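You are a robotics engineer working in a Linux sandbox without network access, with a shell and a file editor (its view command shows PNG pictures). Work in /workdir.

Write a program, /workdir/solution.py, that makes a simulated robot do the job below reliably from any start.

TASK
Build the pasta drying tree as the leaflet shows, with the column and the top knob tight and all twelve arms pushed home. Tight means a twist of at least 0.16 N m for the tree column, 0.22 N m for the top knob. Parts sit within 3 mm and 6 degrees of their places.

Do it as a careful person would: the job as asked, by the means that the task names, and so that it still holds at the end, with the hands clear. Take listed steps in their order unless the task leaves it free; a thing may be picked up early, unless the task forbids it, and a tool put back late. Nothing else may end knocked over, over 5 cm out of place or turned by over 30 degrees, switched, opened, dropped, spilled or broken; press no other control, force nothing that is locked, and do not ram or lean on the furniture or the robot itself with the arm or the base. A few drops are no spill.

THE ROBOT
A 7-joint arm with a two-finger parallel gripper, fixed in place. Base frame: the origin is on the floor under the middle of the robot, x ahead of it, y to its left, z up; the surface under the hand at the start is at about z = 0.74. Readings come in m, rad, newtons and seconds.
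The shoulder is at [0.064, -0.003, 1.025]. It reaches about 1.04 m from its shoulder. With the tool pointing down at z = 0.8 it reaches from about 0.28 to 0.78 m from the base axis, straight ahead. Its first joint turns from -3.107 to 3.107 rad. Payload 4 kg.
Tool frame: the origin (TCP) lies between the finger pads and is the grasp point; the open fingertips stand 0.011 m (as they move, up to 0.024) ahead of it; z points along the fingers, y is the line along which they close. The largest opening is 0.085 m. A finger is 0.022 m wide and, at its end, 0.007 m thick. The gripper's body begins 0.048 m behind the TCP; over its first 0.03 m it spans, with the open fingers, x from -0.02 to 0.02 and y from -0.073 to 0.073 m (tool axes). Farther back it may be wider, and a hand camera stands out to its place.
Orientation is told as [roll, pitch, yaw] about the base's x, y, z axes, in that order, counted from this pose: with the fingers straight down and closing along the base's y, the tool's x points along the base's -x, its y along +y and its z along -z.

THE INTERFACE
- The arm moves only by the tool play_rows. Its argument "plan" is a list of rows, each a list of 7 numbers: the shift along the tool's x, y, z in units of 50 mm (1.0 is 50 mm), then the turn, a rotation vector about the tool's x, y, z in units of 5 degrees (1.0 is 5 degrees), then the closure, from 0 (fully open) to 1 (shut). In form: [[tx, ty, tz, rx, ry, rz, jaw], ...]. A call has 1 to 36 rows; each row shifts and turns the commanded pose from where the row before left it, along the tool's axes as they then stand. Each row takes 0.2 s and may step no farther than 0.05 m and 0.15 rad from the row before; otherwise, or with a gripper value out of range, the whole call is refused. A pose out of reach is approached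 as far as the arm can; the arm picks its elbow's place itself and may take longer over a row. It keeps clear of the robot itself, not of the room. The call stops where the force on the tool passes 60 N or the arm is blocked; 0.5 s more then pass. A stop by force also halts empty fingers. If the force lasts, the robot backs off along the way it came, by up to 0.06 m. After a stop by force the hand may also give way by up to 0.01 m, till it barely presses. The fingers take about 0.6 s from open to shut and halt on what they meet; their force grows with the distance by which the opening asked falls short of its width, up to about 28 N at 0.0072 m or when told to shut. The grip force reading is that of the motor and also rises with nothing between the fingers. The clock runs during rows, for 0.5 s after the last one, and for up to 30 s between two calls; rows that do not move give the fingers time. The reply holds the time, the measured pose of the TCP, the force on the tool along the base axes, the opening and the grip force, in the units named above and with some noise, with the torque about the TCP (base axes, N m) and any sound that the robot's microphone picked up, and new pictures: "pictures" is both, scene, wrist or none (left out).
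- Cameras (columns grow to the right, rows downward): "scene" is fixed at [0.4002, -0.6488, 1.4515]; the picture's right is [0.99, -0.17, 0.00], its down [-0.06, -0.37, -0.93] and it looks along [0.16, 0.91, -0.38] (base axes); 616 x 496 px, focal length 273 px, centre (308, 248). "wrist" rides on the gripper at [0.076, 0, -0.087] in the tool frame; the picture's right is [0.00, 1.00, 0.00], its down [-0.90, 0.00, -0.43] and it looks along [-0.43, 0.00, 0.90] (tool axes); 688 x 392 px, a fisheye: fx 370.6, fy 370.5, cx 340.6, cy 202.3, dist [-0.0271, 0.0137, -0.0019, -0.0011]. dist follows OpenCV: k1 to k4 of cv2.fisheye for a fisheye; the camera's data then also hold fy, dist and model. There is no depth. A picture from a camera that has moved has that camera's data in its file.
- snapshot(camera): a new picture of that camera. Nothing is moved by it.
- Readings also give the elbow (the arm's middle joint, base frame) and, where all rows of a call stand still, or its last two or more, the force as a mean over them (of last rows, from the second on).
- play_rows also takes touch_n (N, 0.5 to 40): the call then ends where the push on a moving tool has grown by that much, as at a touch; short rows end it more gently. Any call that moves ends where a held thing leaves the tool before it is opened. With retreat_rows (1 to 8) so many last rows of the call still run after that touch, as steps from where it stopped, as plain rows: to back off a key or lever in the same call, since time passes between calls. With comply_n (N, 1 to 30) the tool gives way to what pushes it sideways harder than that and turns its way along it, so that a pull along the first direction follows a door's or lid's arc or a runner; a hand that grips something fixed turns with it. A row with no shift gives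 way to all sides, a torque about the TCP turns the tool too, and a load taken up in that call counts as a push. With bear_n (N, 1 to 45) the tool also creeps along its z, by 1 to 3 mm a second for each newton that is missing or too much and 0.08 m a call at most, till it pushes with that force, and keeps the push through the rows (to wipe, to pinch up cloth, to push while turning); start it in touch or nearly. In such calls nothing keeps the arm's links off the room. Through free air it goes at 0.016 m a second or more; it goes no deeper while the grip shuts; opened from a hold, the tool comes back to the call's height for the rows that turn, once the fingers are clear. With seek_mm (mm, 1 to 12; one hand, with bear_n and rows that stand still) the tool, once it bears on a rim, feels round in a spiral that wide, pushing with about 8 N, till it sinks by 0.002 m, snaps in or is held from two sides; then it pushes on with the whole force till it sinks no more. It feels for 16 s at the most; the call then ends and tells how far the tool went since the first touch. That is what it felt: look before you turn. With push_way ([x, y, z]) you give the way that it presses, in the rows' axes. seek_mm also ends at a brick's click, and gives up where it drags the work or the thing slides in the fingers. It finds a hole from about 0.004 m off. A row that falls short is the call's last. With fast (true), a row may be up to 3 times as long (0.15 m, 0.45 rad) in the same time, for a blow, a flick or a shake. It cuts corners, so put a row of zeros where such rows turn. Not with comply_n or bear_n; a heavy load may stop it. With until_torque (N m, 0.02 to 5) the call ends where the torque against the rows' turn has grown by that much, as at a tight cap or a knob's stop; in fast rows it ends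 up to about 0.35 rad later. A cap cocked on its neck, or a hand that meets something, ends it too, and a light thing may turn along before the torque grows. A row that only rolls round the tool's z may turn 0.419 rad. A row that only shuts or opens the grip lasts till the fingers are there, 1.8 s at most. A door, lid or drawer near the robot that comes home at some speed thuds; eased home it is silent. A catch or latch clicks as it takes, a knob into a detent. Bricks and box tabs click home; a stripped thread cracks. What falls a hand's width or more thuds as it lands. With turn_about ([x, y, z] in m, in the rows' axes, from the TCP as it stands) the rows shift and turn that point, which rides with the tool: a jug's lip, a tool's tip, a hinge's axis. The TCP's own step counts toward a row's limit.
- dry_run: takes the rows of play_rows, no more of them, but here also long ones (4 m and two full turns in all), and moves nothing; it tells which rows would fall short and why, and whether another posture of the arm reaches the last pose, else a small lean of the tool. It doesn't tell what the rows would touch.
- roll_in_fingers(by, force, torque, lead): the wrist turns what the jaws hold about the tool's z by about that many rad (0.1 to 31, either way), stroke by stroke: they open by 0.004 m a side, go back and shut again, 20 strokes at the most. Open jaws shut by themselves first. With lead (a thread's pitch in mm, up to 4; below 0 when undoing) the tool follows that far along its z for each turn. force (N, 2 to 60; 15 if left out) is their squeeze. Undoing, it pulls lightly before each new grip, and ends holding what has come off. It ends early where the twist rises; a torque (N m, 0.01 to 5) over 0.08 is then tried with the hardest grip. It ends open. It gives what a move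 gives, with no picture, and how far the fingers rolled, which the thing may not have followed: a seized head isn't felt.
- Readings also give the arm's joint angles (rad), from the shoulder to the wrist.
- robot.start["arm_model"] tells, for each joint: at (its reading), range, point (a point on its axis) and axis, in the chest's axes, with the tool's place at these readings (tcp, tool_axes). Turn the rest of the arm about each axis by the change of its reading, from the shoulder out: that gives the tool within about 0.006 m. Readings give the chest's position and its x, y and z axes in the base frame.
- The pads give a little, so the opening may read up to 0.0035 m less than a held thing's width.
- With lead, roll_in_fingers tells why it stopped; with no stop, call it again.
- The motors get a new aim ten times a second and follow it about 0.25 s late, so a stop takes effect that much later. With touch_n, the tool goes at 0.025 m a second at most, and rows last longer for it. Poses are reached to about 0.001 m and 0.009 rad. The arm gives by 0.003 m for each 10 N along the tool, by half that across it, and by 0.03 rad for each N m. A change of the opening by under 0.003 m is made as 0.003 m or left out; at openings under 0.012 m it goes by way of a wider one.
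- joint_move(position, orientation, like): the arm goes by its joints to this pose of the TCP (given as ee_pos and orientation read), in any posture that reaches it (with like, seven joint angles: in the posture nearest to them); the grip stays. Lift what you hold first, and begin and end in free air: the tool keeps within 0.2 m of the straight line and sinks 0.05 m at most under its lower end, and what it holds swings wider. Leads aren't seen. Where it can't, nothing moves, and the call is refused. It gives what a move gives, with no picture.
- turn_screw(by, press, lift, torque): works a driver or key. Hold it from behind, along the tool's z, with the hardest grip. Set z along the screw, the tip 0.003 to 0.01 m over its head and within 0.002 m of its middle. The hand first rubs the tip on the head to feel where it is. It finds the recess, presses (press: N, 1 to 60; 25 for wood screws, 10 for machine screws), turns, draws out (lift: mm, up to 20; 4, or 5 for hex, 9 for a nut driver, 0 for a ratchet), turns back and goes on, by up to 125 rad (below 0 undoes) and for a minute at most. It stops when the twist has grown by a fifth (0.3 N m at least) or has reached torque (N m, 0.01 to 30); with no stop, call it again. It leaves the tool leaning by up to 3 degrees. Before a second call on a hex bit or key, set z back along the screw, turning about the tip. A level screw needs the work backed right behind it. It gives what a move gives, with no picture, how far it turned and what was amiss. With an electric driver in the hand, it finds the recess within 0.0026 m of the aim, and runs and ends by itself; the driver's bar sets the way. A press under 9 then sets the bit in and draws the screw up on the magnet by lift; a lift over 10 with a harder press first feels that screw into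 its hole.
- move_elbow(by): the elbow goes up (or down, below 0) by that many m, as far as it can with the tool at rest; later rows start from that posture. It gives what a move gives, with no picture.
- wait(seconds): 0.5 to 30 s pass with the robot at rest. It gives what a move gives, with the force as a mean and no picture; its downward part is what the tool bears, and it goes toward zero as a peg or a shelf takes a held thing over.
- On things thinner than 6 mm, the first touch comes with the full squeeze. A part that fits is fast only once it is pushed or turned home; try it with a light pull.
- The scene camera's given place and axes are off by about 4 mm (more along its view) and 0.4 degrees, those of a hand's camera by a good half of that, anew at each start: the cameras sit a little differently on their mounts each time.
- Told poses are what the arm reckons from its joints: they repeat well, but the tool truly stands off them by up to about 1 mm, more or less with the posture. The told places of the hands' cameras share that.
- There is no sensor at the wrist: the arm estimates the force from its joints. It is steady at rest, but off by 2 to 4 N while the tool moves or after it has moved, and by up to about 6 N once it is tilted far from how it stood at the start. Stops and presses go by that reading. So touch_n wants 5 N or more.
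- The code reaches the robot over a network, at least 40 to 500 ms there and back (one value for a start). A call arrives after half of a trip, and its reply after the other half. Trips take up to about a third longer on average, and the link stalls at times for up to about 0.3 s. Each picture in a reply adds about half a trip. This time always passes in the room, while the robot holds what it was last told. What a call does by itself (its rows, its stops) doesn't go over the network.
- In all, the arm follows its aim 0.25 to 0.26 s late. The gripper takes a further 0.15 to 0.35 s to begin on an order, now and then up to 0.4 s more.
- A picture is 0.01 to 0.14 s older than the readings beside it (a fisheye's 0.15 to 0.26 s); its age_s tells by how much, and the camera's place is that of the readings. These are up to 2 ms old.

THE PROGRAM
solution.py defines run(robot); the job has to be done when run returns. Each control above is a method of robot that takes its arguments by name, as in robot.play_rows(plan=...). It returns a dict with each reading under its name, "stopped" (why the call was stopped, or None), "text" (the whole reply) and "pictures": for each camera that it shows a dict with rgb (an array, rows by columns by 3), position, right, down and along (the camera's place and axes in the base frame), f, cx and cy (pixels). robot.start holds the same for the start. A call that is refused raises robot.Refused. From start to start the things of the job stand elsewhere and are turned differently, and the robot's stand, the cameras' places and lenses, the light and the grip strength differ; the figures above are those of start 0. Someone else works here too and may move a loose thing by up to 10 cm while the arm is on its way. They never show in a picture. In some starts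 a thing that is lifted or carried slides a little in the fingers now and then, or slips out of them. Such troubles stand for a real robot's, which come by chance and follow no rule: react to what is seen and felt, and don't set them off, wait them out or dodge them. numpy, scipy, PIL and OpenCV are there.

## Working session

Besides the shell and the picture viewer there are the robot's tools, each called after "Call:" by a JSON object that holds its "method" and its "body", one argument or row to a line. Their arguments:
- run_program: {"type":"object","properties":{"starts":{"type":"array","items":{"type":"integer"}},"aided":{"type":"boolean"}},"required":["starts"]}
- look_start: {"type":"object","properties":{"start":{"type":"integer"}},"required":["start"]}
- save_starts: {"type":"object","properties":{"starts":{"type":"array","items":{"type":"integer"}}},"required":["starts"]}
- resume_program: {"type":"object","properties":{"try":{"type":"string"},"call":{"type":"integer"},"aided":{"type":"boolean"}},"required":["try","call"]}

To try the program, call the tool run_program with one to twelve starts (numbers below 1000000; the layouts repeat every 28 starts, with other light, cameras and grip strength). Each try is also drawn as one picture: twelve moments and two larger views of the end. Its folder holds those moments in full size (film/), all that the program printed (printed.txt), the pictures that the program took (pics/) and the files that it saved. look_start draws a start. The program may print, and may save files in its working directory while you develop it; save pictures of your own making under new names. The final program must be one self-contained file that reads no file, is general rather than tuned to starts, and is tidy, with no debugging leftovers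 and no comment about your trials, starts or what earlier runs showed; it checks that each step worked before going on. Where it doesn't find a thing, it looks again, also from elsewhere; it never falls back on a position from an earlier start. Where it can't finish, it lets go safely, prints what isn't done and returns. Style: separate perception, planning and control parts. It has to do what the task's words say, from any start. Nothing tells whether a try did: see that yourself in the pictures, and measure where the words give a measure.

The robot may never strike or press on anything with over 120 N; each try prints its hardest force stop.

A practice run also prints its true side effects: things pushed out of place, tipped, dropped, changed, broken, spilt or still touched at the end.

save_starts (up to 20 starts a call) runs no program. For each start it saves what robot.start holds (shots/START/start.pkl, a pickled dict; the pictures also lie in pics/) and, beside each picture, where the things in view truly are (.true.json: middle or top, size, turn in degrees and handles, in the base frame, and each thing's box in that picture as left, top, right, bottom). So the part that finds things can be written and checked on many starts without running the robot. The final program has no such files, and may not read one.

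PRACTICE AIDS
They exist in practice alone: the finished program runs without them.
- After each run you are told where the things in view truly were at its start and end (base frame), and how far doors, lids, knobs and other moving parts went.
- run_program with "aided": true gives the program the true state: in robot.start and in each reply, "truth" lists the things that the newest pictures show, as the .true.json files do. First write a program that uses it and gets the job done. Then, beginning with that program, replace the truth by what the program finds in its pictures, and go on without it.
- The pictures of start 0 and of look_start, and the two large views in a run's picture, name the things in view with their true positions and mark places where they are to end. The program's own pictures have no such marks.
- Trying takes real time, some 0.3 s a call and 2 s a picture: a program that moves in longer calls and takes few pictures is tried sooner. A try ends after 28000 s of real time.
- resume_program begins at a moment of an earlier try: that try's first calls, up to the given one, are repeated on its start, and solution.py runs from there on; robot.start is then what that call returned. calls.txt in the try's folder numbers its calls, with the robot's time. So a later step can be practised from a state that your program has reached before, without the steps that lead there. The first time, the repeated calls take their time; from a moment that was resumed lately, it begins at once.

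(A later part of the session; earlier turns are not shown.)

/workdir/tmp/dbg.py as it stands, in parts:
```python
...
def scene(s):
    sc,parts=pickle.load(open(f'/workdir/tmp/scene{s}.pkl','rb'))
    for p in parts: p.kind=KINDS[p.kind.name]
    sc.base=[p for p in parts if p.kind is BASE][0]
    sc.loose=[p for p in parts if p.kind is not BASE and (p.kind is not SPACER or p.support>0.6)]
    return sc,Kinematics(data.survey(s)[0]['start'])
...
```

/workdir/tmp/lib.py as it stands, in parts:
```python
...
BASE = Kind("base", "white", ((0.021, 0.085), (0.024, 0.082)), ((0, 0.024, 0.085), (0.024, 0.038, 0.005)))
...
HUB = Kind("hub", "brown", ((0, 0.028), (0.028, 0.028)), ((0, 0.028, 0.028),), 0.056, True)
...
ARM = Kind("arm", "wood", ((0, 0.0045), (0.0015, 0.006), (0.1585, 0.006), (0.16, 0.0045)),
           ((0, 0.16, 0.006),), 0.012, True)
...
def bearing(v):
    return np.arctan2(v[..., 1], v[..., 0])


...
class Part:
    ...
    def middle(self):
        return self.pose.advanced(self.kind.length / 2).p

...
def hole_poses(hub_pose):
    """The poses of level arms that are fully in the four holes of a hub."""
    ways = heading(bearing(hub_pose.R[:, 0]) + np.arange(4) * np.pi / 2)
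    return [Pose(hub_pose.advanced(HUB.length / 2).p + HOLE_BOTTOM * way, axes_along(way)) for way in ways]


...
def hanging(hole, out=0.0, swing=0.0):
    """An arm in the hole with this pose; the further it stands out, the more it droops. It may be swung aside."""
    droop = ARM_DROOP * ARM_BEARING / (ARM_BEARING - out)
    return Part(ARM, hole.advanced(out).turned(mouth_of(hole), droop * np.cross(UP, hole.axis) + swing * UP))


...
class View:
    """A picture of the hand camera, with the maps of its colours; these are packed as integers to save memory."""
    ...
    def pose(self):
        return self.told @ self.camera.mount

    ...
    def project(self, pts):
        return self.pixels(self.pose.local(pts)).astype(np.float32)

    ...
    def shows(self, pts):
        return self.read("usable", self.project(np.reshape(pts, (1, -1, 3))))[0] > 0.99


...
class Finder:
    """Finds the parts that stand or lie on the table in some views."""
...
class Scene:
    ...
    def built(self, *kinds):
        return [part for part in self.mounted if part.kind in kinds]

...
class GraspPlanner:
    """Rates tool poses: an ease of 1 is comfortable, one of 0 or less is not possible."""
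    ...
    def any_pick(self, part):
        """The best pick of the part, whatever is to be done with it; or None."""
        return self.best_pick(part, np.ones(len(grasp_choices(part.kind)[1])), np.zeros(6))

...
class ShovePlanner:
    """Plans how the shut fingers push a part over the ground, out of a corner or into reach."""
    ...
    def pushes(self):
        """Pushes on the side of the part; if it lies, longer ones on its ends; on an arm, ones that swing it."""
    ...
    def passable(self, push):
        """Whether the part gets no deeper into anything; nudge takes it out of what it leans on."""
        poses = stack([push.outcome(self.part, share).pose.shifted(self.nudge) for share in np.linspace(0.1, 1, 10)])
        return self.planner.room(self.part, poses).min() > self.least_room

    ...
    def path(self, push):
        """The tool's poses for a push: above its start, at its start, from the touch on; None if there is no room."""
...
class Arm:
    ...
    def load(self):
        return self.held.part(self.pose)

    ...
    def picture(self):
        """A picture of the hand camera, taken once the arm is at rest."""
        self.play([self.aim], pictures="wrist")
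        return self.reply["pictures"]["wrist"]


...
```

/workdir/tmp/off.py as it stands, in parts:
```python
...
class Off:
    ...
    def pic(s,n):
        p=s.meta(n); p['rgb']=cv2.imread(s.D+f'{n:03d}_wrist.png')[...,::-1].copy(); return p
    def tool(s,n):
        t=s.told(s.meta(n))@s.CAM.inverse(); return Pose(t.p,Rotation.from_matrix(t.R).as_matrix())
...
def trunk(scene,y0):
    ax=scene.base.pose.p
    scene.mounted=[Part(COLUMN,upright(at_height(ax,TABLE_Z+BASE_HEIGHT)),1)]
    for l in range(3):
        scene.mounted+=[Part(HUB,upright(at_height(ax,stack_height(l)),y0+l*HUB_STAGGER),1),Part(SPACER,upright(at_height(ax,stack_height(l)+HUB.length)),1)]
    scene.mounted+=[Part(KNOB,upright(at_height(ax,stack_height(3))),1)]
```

View /workdir/tmp/o.png

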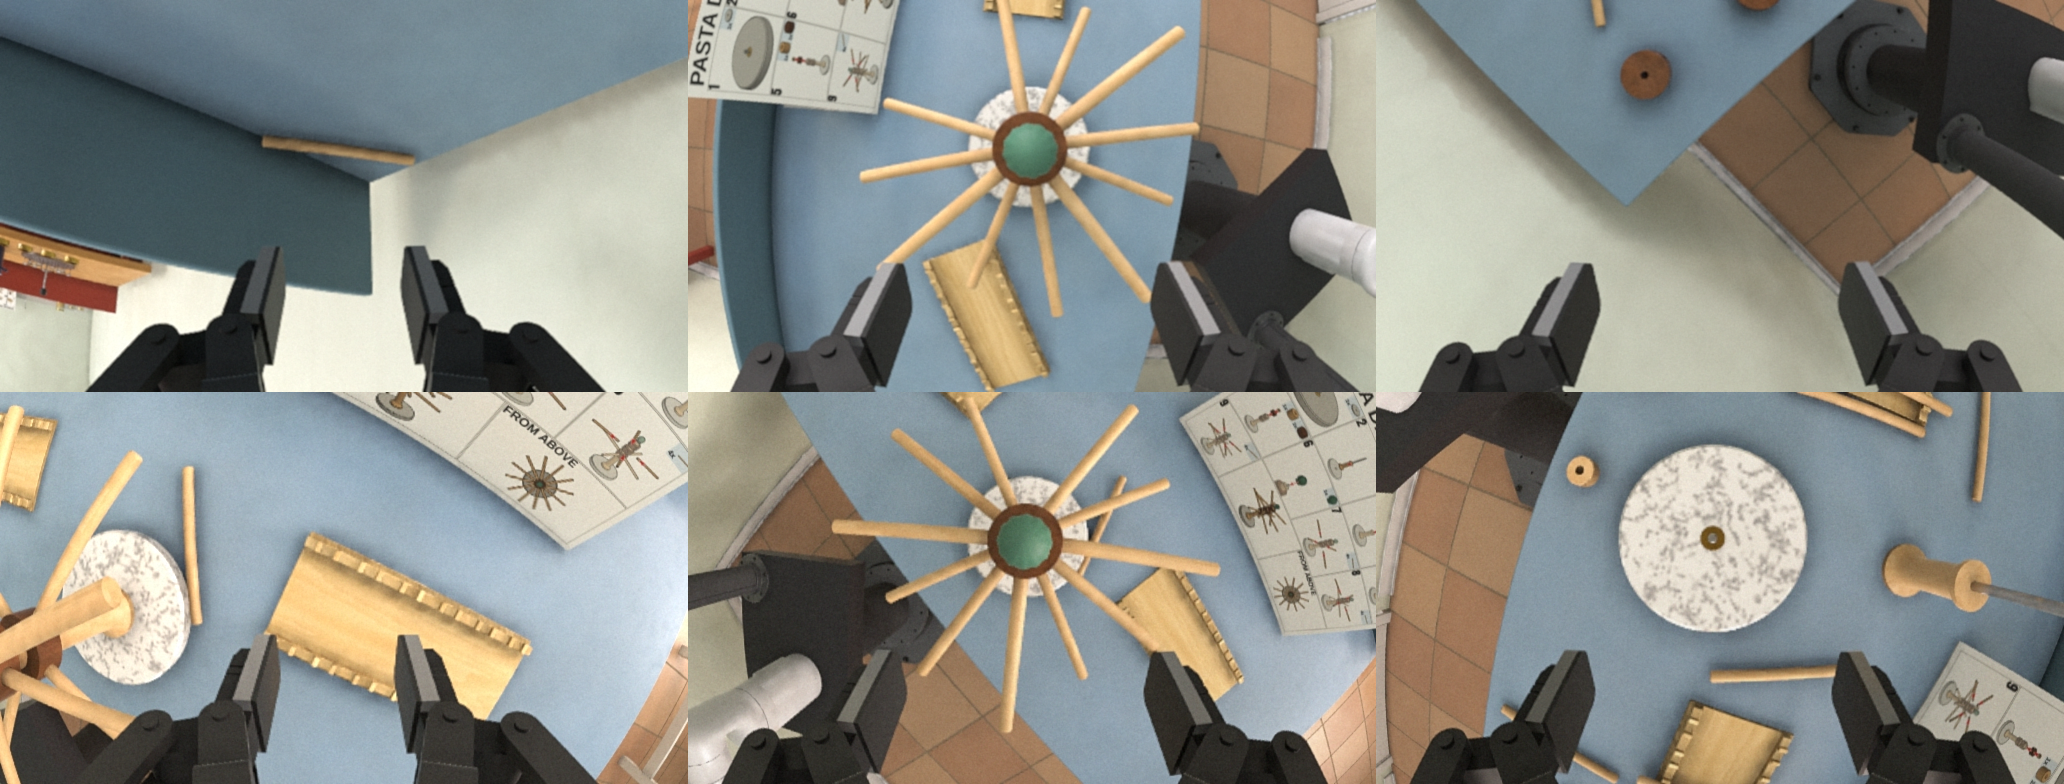

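```bash
cd /workdir/tmp; cat > off644.py <<'E'
from off import *
import time
o=Off('083',644); scene,cam=pickle.load(open('s644.pkl','rb')); kin=o.kin
scene.base.kind=BASE
for a in scene.loose: a.kind=ARM
trunk(scene,np.radians(30))
allarms=[[hanging(h) for h in hole_poses(hub.pose)] for hub in scene.built(HUB)]
core=list(scene.mounted)
scene.mounted=core+sum(allarms,[])
V=[View(cam,o.pic(n),0.043) for n in (965,967)]
scene.loose=[]
found=sorted(Finder(V,scene).arms(),key=lambda a:-a.support)
stray=found[0]
if __name__=='__main__':
    print([(a.middle,np.degrees(bearing(a.pose.axis)),a.support) for a in found])
    print('racks',[(r.pose.p,np.degrees(bearing(r.pose.R[:,0]))) for r in scene.racks])
    print([(n,o.tool(n).p.round(2).tolist()) for n in o.ns if 380<n<700])
    for label,arms in (('none',[]),('bottom',allarms[0]),('two',allarms[0]+allarms[1]),('all',sum(allarms,[]))):
        scene.mounted=core+arms; scene.loose=[stray]; pl=GraspPlanner(kin,scene); t0=time.time()
        p=pl.any_pick(stray); sp=ShovePlanner(pl,stray)
        ps=[(np.round(np.degrees(bearing(x.way))),x.length,round(x.turn,2),sp.path(x) is not None) for x in sp.pushes() if sp.passable(x)]
        print(label,'pick',p and p.score,ps,time.time()-t0)
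E
time python3 off644.py
```

```text
[(array([0.542 , 0.3242, 0.746 ]), np.float64(72.97551302310598), 0.9987793574561631)]
racks [(array([0.7113, 0.1587, 0.74  ]), np.float64(134.9648638034869)), (array([0.2661, 0.5832, 0.74  ]), np.float64(142.4648638034869))]
[(385, [0.7, 0.17, 0.84]), (388, [0.35, 0.36, 1.0]), (400, [0.39, 0.38, 0.96]), (403, [0.65, -0.02, 0.86]), (405, [0.6, 0.05, 0.85]), (410, [0.59, 0.04, 0.83]), (413, [0.44, -0.17, 1.12]), (415, [0.48, -0.05, 1.12]), (417, [0.47, 0.08, 1.12]), (419, [0.43, 0.19, 1.12]), (421, [0.36, 0.29, 1.12]), (423, [0.26, 0.37, 1.12]), (425, [0.15, 0.41, 1.12]), (427, [0.02, 0.42, 1.12]), (429, [0.35, 0.33, 1.06]), (431, [0.41, 0.37, 1.07]), (434, [0.79, 0.07, 0.87]), (436, [0.72, 0.14, 0.85]), (441, [0.73, 0.14, 0.84]), (444, [0.37, 0.21, 1.0]), (470, [0.34, 0.25, 0.96]), (473, [0.17, 0.63, 0.88]), (475, [0.24, 0.58, 0.86]), (480, [0.24, 0.59, 0.84]), (482, [0.36, 0.38, 1.02]), (494, [0.35, 0.34, 1.01]), (496, [0.21, 0.67, 0.86]), (498, [0.16, 0.75, 0.84]), (506, [0.08, 0.59, 1.12]), (508, [0.25, 0.56, 1.12]), (510, [0.4, 0.48, 1.12]), (512, [0.53, 0.36, 1.12]), (514, [0.61, 0.21, 1.12]), (516, [0.65, 0.04, 1.12]), (518, [0.63, -0.14, 1.12]), (520, [0.57, -0.3, 1.12]), (522, [0.45, 0.2, 1.06]), (524, [0.5, 0.24, 1.03]), (526, [0.12, 0.67, 0.87]), (528, [0.06, 0.61, 0.85]), (533, [0.04, 0.62, 0.83]), (535, [0.35, 0.22, 1.02]), (547, [0.38, 0.2, 1.02]), (550, [0.14, 0.69, 0.86]), (552, [0.09, 0.76, 0.84]), (557, [0.12, 0.78, 0.83]), (560, [0.43, -0.12, 1.12]), (562, [0.45, -0.01, 1.12]), (564, [0.43, 0.11, 1.12]), (566, [0.39, 0.21, 1.12]), (568, [0.31, 0.3, 1.12]), (570, [0.21, 0.36, 1.12]), (572, [0.1, 0.39, 1.12]), (574, [-0.01, 0.38, 1.12]), (578, [0.34, 0.32, 1.06]), (580, [0.39, 0.38, 1.06]), (583, [0.72, 0.14, 0.87]),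 (585, [0.78, 0.07, 0.85]), (590, [0.79, 0.08, 0.84]), (592, [0.55, 0.27, 1.02]), (605, [0.52, 0.24, 1.01]), (607, [0.4, 0.54, 0.86]), (609, [0.46, 0.61, 0.84]), (615, [0.44, 0.63, 0.83]), (617, [0.46, 0.4, 1.03]), (627, [0.46, 0.4, 1.01]), (629, [0.67, 0.02, 0.86]), (631, [0.73, -0.04, 0.84]), (636, [0.76, -0.01, 0.83]), (638, [0.48, 0.19, 1.09]), (651, [0.44, 0.13, 1.06]), (655, [0.68, 0.25, 0.91]), (657, [0.7, 0.34, 0.85]), (662, [0.72, 0.34, 0.83]), (664, [0.33, 0.33, 1.07]), (677, [0.34, 0.29, 1.07]), (679, [0.35, 0.57, 0.85]), (681, [0.4, 0.46, 0.95]), (694, [0.42, 0.55, 0.87]), (696, [0.42, 0.55, 0.87]), (698, [0.1, 0.52, 1.12])]
none pick 0.49565479923919953 [(np.float64(73.0), 0.03, 0.0, True), (np.float64(73.0), 0.06, 0.0, True), (np.float64(73.0), 0.09, 0.0, True), (np.float64(73.0), 0.12, 0.0, True), (np.float64(73.0), 0.16, 0.0, True), (np.float64(73.0), 0.21, 0.0, True), (np.float64(163.0), 0.03, np.float64(0.31), True), (np.float64(-107.0), 0.03, 0.0, True), (np.float64(-107.0), 0.06, 0.0, True), (np.float64(-107.0), 0.09, 0.0, True), (np.float64(-107.0), 0.12, 0.0, True), (np.float64(-107.0), 0.16, 0.0, True), (np.float64(-107.0), 0.21, 0.0, True), (np.float64(-17.0), 0.03, 0.0, True), (np.float64(-17.0), 0.06, 0.0, True), (np.float64(-17.0), 0.03, np.float64(0.31), False), (np.float64(-17.0), 0.05, np.float64(0.52), False), (np.float64(-17.0), 0.08, np.float64(0.82), False)] 1.0820178985595703
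bottom pick None [(np.float64(73.0), 0.03, 0.0, True), (np.float64(73.0), 0.06, 0.0, True), (np.float64(73.0), 0.09, 0.0, True), (np.float64(73.0), 0.12, 0.0, False), (np.float64(73.0), 0.16, 0.0, False), (np.float64(73.0), 0.21, 0.0, False), (np.float64(163.0), 0.03, np.float64(0.31), True), (np.float64(-107.0), 0.03, 0.0, True), (np.float64(-107.0), 0.06, 0.0, False), (np.float64(-107.0), 0.09, 0.0, False), (np.float64(-107.0), 0.12, 0.0, False), (np.float64(-107.0), 0.16, 0.0, False), (np.float64(-107.0), 0.21, 0.0, False), (np.float64(-17.0), 0.03, 0.0, False), (np.float64(-17.0), 0.06, 0.0, False), (np.float64(-17.0), 0.03, np.float64(0.31), False), (np.float64(-17.0), 0.05, np.float64(0.52), False), (np.float64(-17.0), 0.08, np.float64(0.82), False)] 0.9870247840881348
two pick None [(np.float64(73.0), 0.03, 0.0, False), (np.float64(73.0), 0.06, 0.0, False), (np.float64(73.0), 0.09, 0.0, False), (np.float64(73.0), 0.12, 0.0, False), (np.float64(73.0), 0.16, 0.0, False), (np.float64(73.0), 0.21, 0.0, False), (np.float64(163.0), 0.03, np.float64(0.31), True), (np.float64(-107.0), 0.03, 0.0, False), (np.float64(-107.0), 0.06, 0.0, False), (np.float64(-107.0), 0.09, 0.0, False), (np.float64(-107.0), 0.12, 0.0, False), (np.float64(-107.0), 0.16, 0.0, False), (np.float64(-107.0), 0.21, 0.0, False), (np.float64(-17.0), 0.03, 0.0, False), (np.float64(-17.0), 0.06, 0.0, False), (np.float64(-17.0), 0.03, np.float64(0.31), False), (np.float64(-17.0), 0.05, np.float64(0.52), False), (np.float64(-17.0), 0.08, np.float64(0.82), False)] 0.9143574237823486
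all pick None [(np.float64(73.0), 0.03, 0.0, False), (np.float64(73.0), 0.06, 0.0, False), (np.float64(73.0), 0.09, 0.0, False), (np.float64(73.0), 0.12, 0.0, False), (np.float64(73.0), 0.16, 0.0, False), (np.float64(73.0), 0.21, 0.0, False), (np.float64(163.0), 0.03, np.float64(0.31), True), (np.float64(-107.0), 0.03, 0.0, False), (np.float64(-107.0), 0.06, 0.0, False), (np.float64(-107.0), 0.09, 0.0, False), (np.float64(-107.0), 0.12, 0.0, False), (np.float64(-107.0), 0.16, 0.0, False), (np.float64(-107.0), 0.21, 0.0, False), (np.float64(-17.0), 0.03, 0.0, False), (np.float64(-17.0), 0.06, 0.0, False), (np.float64(-17.0), 0.03, np.float64(0.31), False), (np.float64(-17.0), 0.05, np.float64(0.52), False), (np.float64(-17.0), 0.08, np.float64(0.82), False)] 0.9763445854187012
real	0m5.300s
user	0m5.570s
sys	0m0.129s
```

```bash
cd /workdir/tmp; cat > off644b.py <<'E'
from off644 import *
print([(n,o.tool(n).p.round(2).tolist()) for n in o.ns if 280<n<392])
ims=[]
for n in o.ns:
    if not 280<n<700: continue
    v=View(cam,o.pic(n),0.02)
    if v.shows(stray.core()).mean()>0.7 and np.linalg.norm(v.pose.p-stray.middle)<0.5:
        u=v.project(stray.middle[None])[0].astype(int); im=cv2.copyMakeBorder(v.picture['rgb'][...,::-1].copy(),110,110,110,110,0)
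        for p in v.project(stray.core()): cv2.circle(im,(int(p[0])+110,int(p[1])+110),1,(0,0,255),-1)
        im=im[u[1]:u[1]+220,u[0]:u[0]+220].copy(); cv2.putText(im,str(n),(2,14),0,0.5,(0,255,255),1); ims.append(im)
ims=ims[:27]
while len(ims)%9: ims.append(np.zeros_like(ims[0]))
cv2.imwrite('o.png',np.vstack([np.hstack(ims[k:k+9]) for k in range(0,len(ims),9)]))
E
python3 off644b.py
```

```text
[(297, [0.44, 0.29, 1.12]), (313, [0.51, 0.22, 1.06]), (315, [0.51, 0.22, 1.06]), (325, [0.49, 0.24, 1.03]), (327, [0.51, 0.23, 1.06]), (329, [0.67, 0.26, 0.87]), (331, [0.58, 0.29, 0.85]), (336, [0.59, 0.31, 0.83]), (338, [0.53, 0.22, 0.97]), (353, [0.49, 0.2, 0.97]), (355, [0.29, 0.59, 0.88]), (357, [0.36, 0.53, 0.86]), (362, [0.35, 0.52, 0.84]), (364, [0.5, 0.38, 0.98]), (376, [0.53, 0.34, 0.97]), (378, [0.75, 0.1, 0.88]), (380, [0.69, 0.16, 0.86]), (385, [0.7, 0.17, 0.84]), (388, [0.35, 0.36, 1.0])]
```

View /workdir/tmp/o.png

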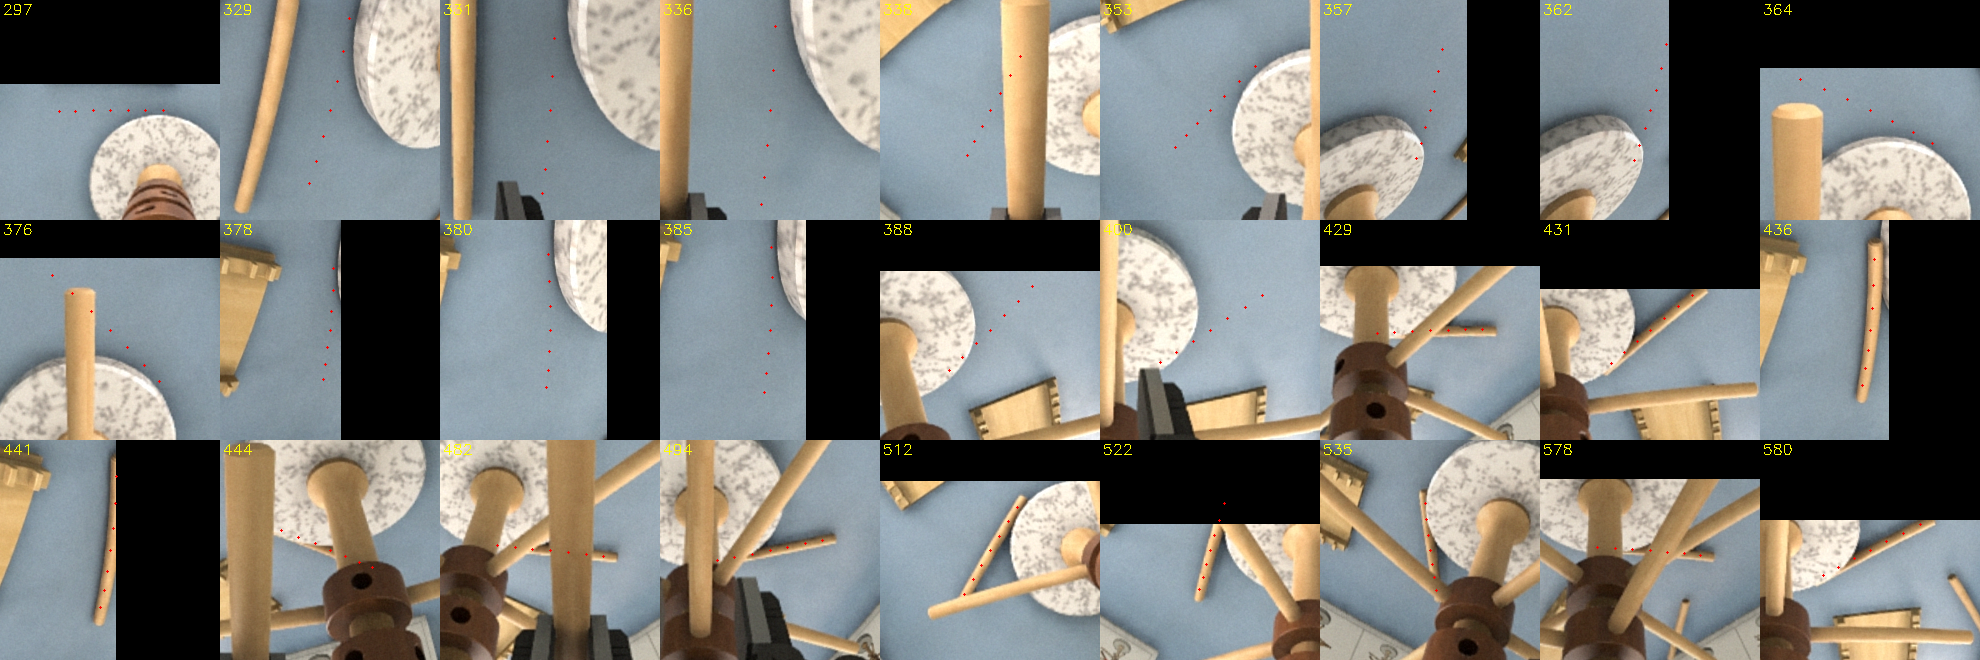

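```bash
cd /workdir && wc -l src/*.py && cat src/9*.py
```

```text
    97 src/00_head.py
   263 src/10_geometry.py
   517 src/20_views.py
   320 src/30_finding.py
   233 src/40_planning.py
   451 src/50_grasps.py
   193 src/60_control.py
   330 src/70_looking.py
   442 src/80_hands.py
   185 src/90_job.py
  3031 total
# ======================================================================================
# The job
# ======================================================================================

class Job:
    """The steps of the leaflet. Each can be begun again after trouble."""

    LEVELS = ("bottom", "middle", "top")
    ATTEMPTS, YAW_TOLERANCE, DRAG_TOLERANCE = 10, np.radians(3), np.radians(4)

    def __init__(self, robot):
        self.arm = Arm(robot)
        self.scene = Scene(self.arm.kin.shoulder)
        self.planner = GraspPlanner(self.arm.kin, self.scene)
        self.eyes = Eyes(self.arm, self.scene, self.planner)
        self.hands = Hands(self.arm, self.eyes)
        self.left = list(self.steps())

    def steps(self):
        yield "looking over the table", self.eyes.survey
        yield "setting the column on its stud", self.set_column
        yield "screwing the column tight", self.screw_column
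        for level, name in enumerate(self.LEVELS):
            yield f"fitting the {name} hub", functools.partial(self.fit_hub, level)
            yield f"fitting the {name} spacer", functools.partial(self.fit_spacer, level)
        yield "staggering the hubs", self.stagger_hubs
        yield "setting the knob on the rod", self.set_knob
        yield "screwing the knob down", self.seat_knob
        yield "screwing the knob tight", self.screw_knob
        yield "making room at the arms", self.free_arms
        for (level, name), count in itertools.product(enumerate(self.LEVELS), range(1, 5)):
            yield f"fitting arm {count} of the {name} hub", functools.partial(self.fit_arms, level, count)
        yield "checking that all arms are home", self.check_arms

    def work(self):
        """Does the steps in their order, up to one that keeps failing."""
        while self.left and self.persist(*self.left[0]):
            del self.left[0]

    def persist(self, name, step):
        trace("STEP", name)
        trouble = None
        for attempt in range(self.ATTEMPTS):
            try:
                if trouble and self.scene.base:
                    self.recover(trouble, thorough=attempt > 1 and attempt % 2 == 0)
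                step()
                return True
            except Trouble as error:
                trouble = error
            except (ValueError, IndexError) as error:
                trouble = Lost(f"the pictures gave too little to compute with ({error})")
            print(f"Trouble while {name}: {trouble}.")
            trace("TROUBLE", trouble)
        return False

    def recover(self, trouble, thorough):
        """Gives up a bad grip, and looks over the table again if something is not in its place."""
        if self.arm.held and isinstance(trouble, BadGrip):
            self.hands.put_aside()
        if thorough or isinstance(trouble, Lost):
            self.eyes.take_stock(self.eyes.sweep())
        if self.arm.held and thorough:
            self.hands.put_aside()

    def stand_clear(self):
        """Puts down what is still held and takes the hand up and away from the tree."""
        arm = self.arm
        for _ in range(3):
            with contextlib.suppress(Trouble):
                if arm.held:
                    self.hands.put_aside()
        with contextlib.suppress(Trouble):
            if self.scene.base and arm.pose.p[2] < stack_height(3) + 0.07:
                self.eyes.look_down_on(self.scene.on_axis(stack_height(3)), wrap(arm.posture()[5]), 0.25)

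    def rod(self):
        return Part(ROD, upright(self.scene.on_axis(stack_height(0))))

    def set_column(self):
        if not self.scene.built(COLUMN):
            self.hands.mount(COLUMN, self.scene.base, TABLE_Z + BASE.length - FREE_DROP)
        self.eyes.confirm(self.scene.built(COLUMN)[0])

    def screw_column(self):
        self.screw_tight(self.hands.screw_column, self.scene.built(COLUMN)[0])

    def screw_tight(self, screw, part):
        if not any(screw(part) for _ in range(4)):
            raise Trouble(f"the {part.kind.name} does not get tight")
        self.eyes.check_tree()

    def fit_hub(self, level):
        hubs = self.scene.built(HUB)
        if len(hubs) == level:
            yaw = bearing(hubs[-1].pose.R[:, 0]) + HUB_STAGGER if hubs else self.planner.first_hub_yaw()
            self.hands.mount(HUB, self.rod(), stack_height(level), yaw)
        hub = self.scene.built(HUB)[level]
        self.eyes.confirm(hub)
        if (turn := self.eyes.hole_turn(hub, [self.eyes.latest])) is not None:
            self.eyes.turn_hubs({hub: turn})

    def fit_spacer(self, level):
        if len(self.scene.built(SPACER)) == level:
            self.hands.mount(SPACER, self.rod(), stack_height(level) + HUB.length)
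        self.eyes.confirm(self.scene.built(SPACER)[level])

    def stagger_errors(self):
        """How far each hub is turned off its place, counted from the bottom one."""
        yaws = np.array([bearing(hub.pose.R[:, 0]) for hub in self.scene.built(HUB)])
        return wrap(yaws - yaws[0] - HUB_STAGGER * np.arange(3), np.pi / 2)

    def stagger_hubs(self):
        """Turns the upper hubs until each stands 30 degrees on from the one below."""
        for _ in range(6):
            if not self.eyes.check_tree():
                raise Trouble("the holes of a hub are not seen")
            errors = self.stagger_errors()
            if np.ptp(errors) < self.YAW_TOLERANCE:
                return
            wrong = 1 if abs(errors[1]) > self.YAW_TOLERANCE / 2 else 2
            self.hands.turn_hub(self.scene.built(HUB)[wrong], -errors[wrong])
        raise Trouble("the hubs do not stay staggered")

    def set_knob(self):
        if not self.scene.built(KNOB):
            self.hands.mount(KNOB, self.rod(), stack_height(0) + ROD.length - FREE_DROP)
        self.eyes.confirm(self.scene.built(KNOB)[0])

    def seat_knob(self):
        """Screws the knob down lightly; if it drags a hub round as it lands, it is eased to set that right."""
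        knob = self.scene.built(KNOB)[0]
        for _ in range(3):
            self.hands.seat_knob(knob)
            self.eyes.check_tree()
            if np.ptp(self.stagger_errors()) < self.DRAG_TOLERANCE:
                break
            self.hands.ease_knob(knob)
            self.stagger_hubs()

    def screw_knob(self):
        self.screw_tight(self.hands.screw_knob, self.scene.built(KNOB)[0])

    def free_arms(self):
        """Pushes out the arms that lie cornered, while the tree is still slim; what fails is left for later."""
        for _ in range(3):
            cornered = [arm for arm in self.scene.of_kind(ARM)
                        if self.scene.trust(arm) > 0.6 and self.planner.cornered(arm)]
            if not cornered:
                break
            try:
                self.hands.shove(max(cornered, key=self.scene.trust))
            except Trouble as trouble:
                print(f"Trouble while making room at an arm: {trouble}.")
                trace("TROUBLE", trouble)
                self.eyes.take_stock(self.eyes.sweep())

    def fit_arms(self, level, count):
        hub = self.scene.built(HUB)[level]
        while len(self.scene.arms_of(hub)) < count:
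            self.hands.plug_in(hub)
            for _ in range(2):
                if standing_out := self.scene.standing_out(2 * PROTRUSION):
                    self.hands.push_home(standing_out[0])

    def check_arms(self):
        """Looks at all arms; fits those that are missing and pushes home those that stand out, at first even barely."""
        for allowed in PROTRUSION * np.r_[0.65, 0.65, np.ones(10)]:
            self.eyes.inspect_arms()
            if standing_out := self.scene.standing_out(allowed):
                self.hands.push_home(standing_out[0])
            elif len(self.scene.built(ARM)) == KIT[ARM]:
                return
            for level in range(3):
                self.fit_arms(level, 4)
        raise Trouble("not all arms stay home")


def run(robot):
    job = Job(robot)
    try:
        job.work()
    finally:
        job.stand_clear()
        print("Not done: " + "; ".join(name for name, _ in job.left) + "." if job.left else "The tree is built.")
```

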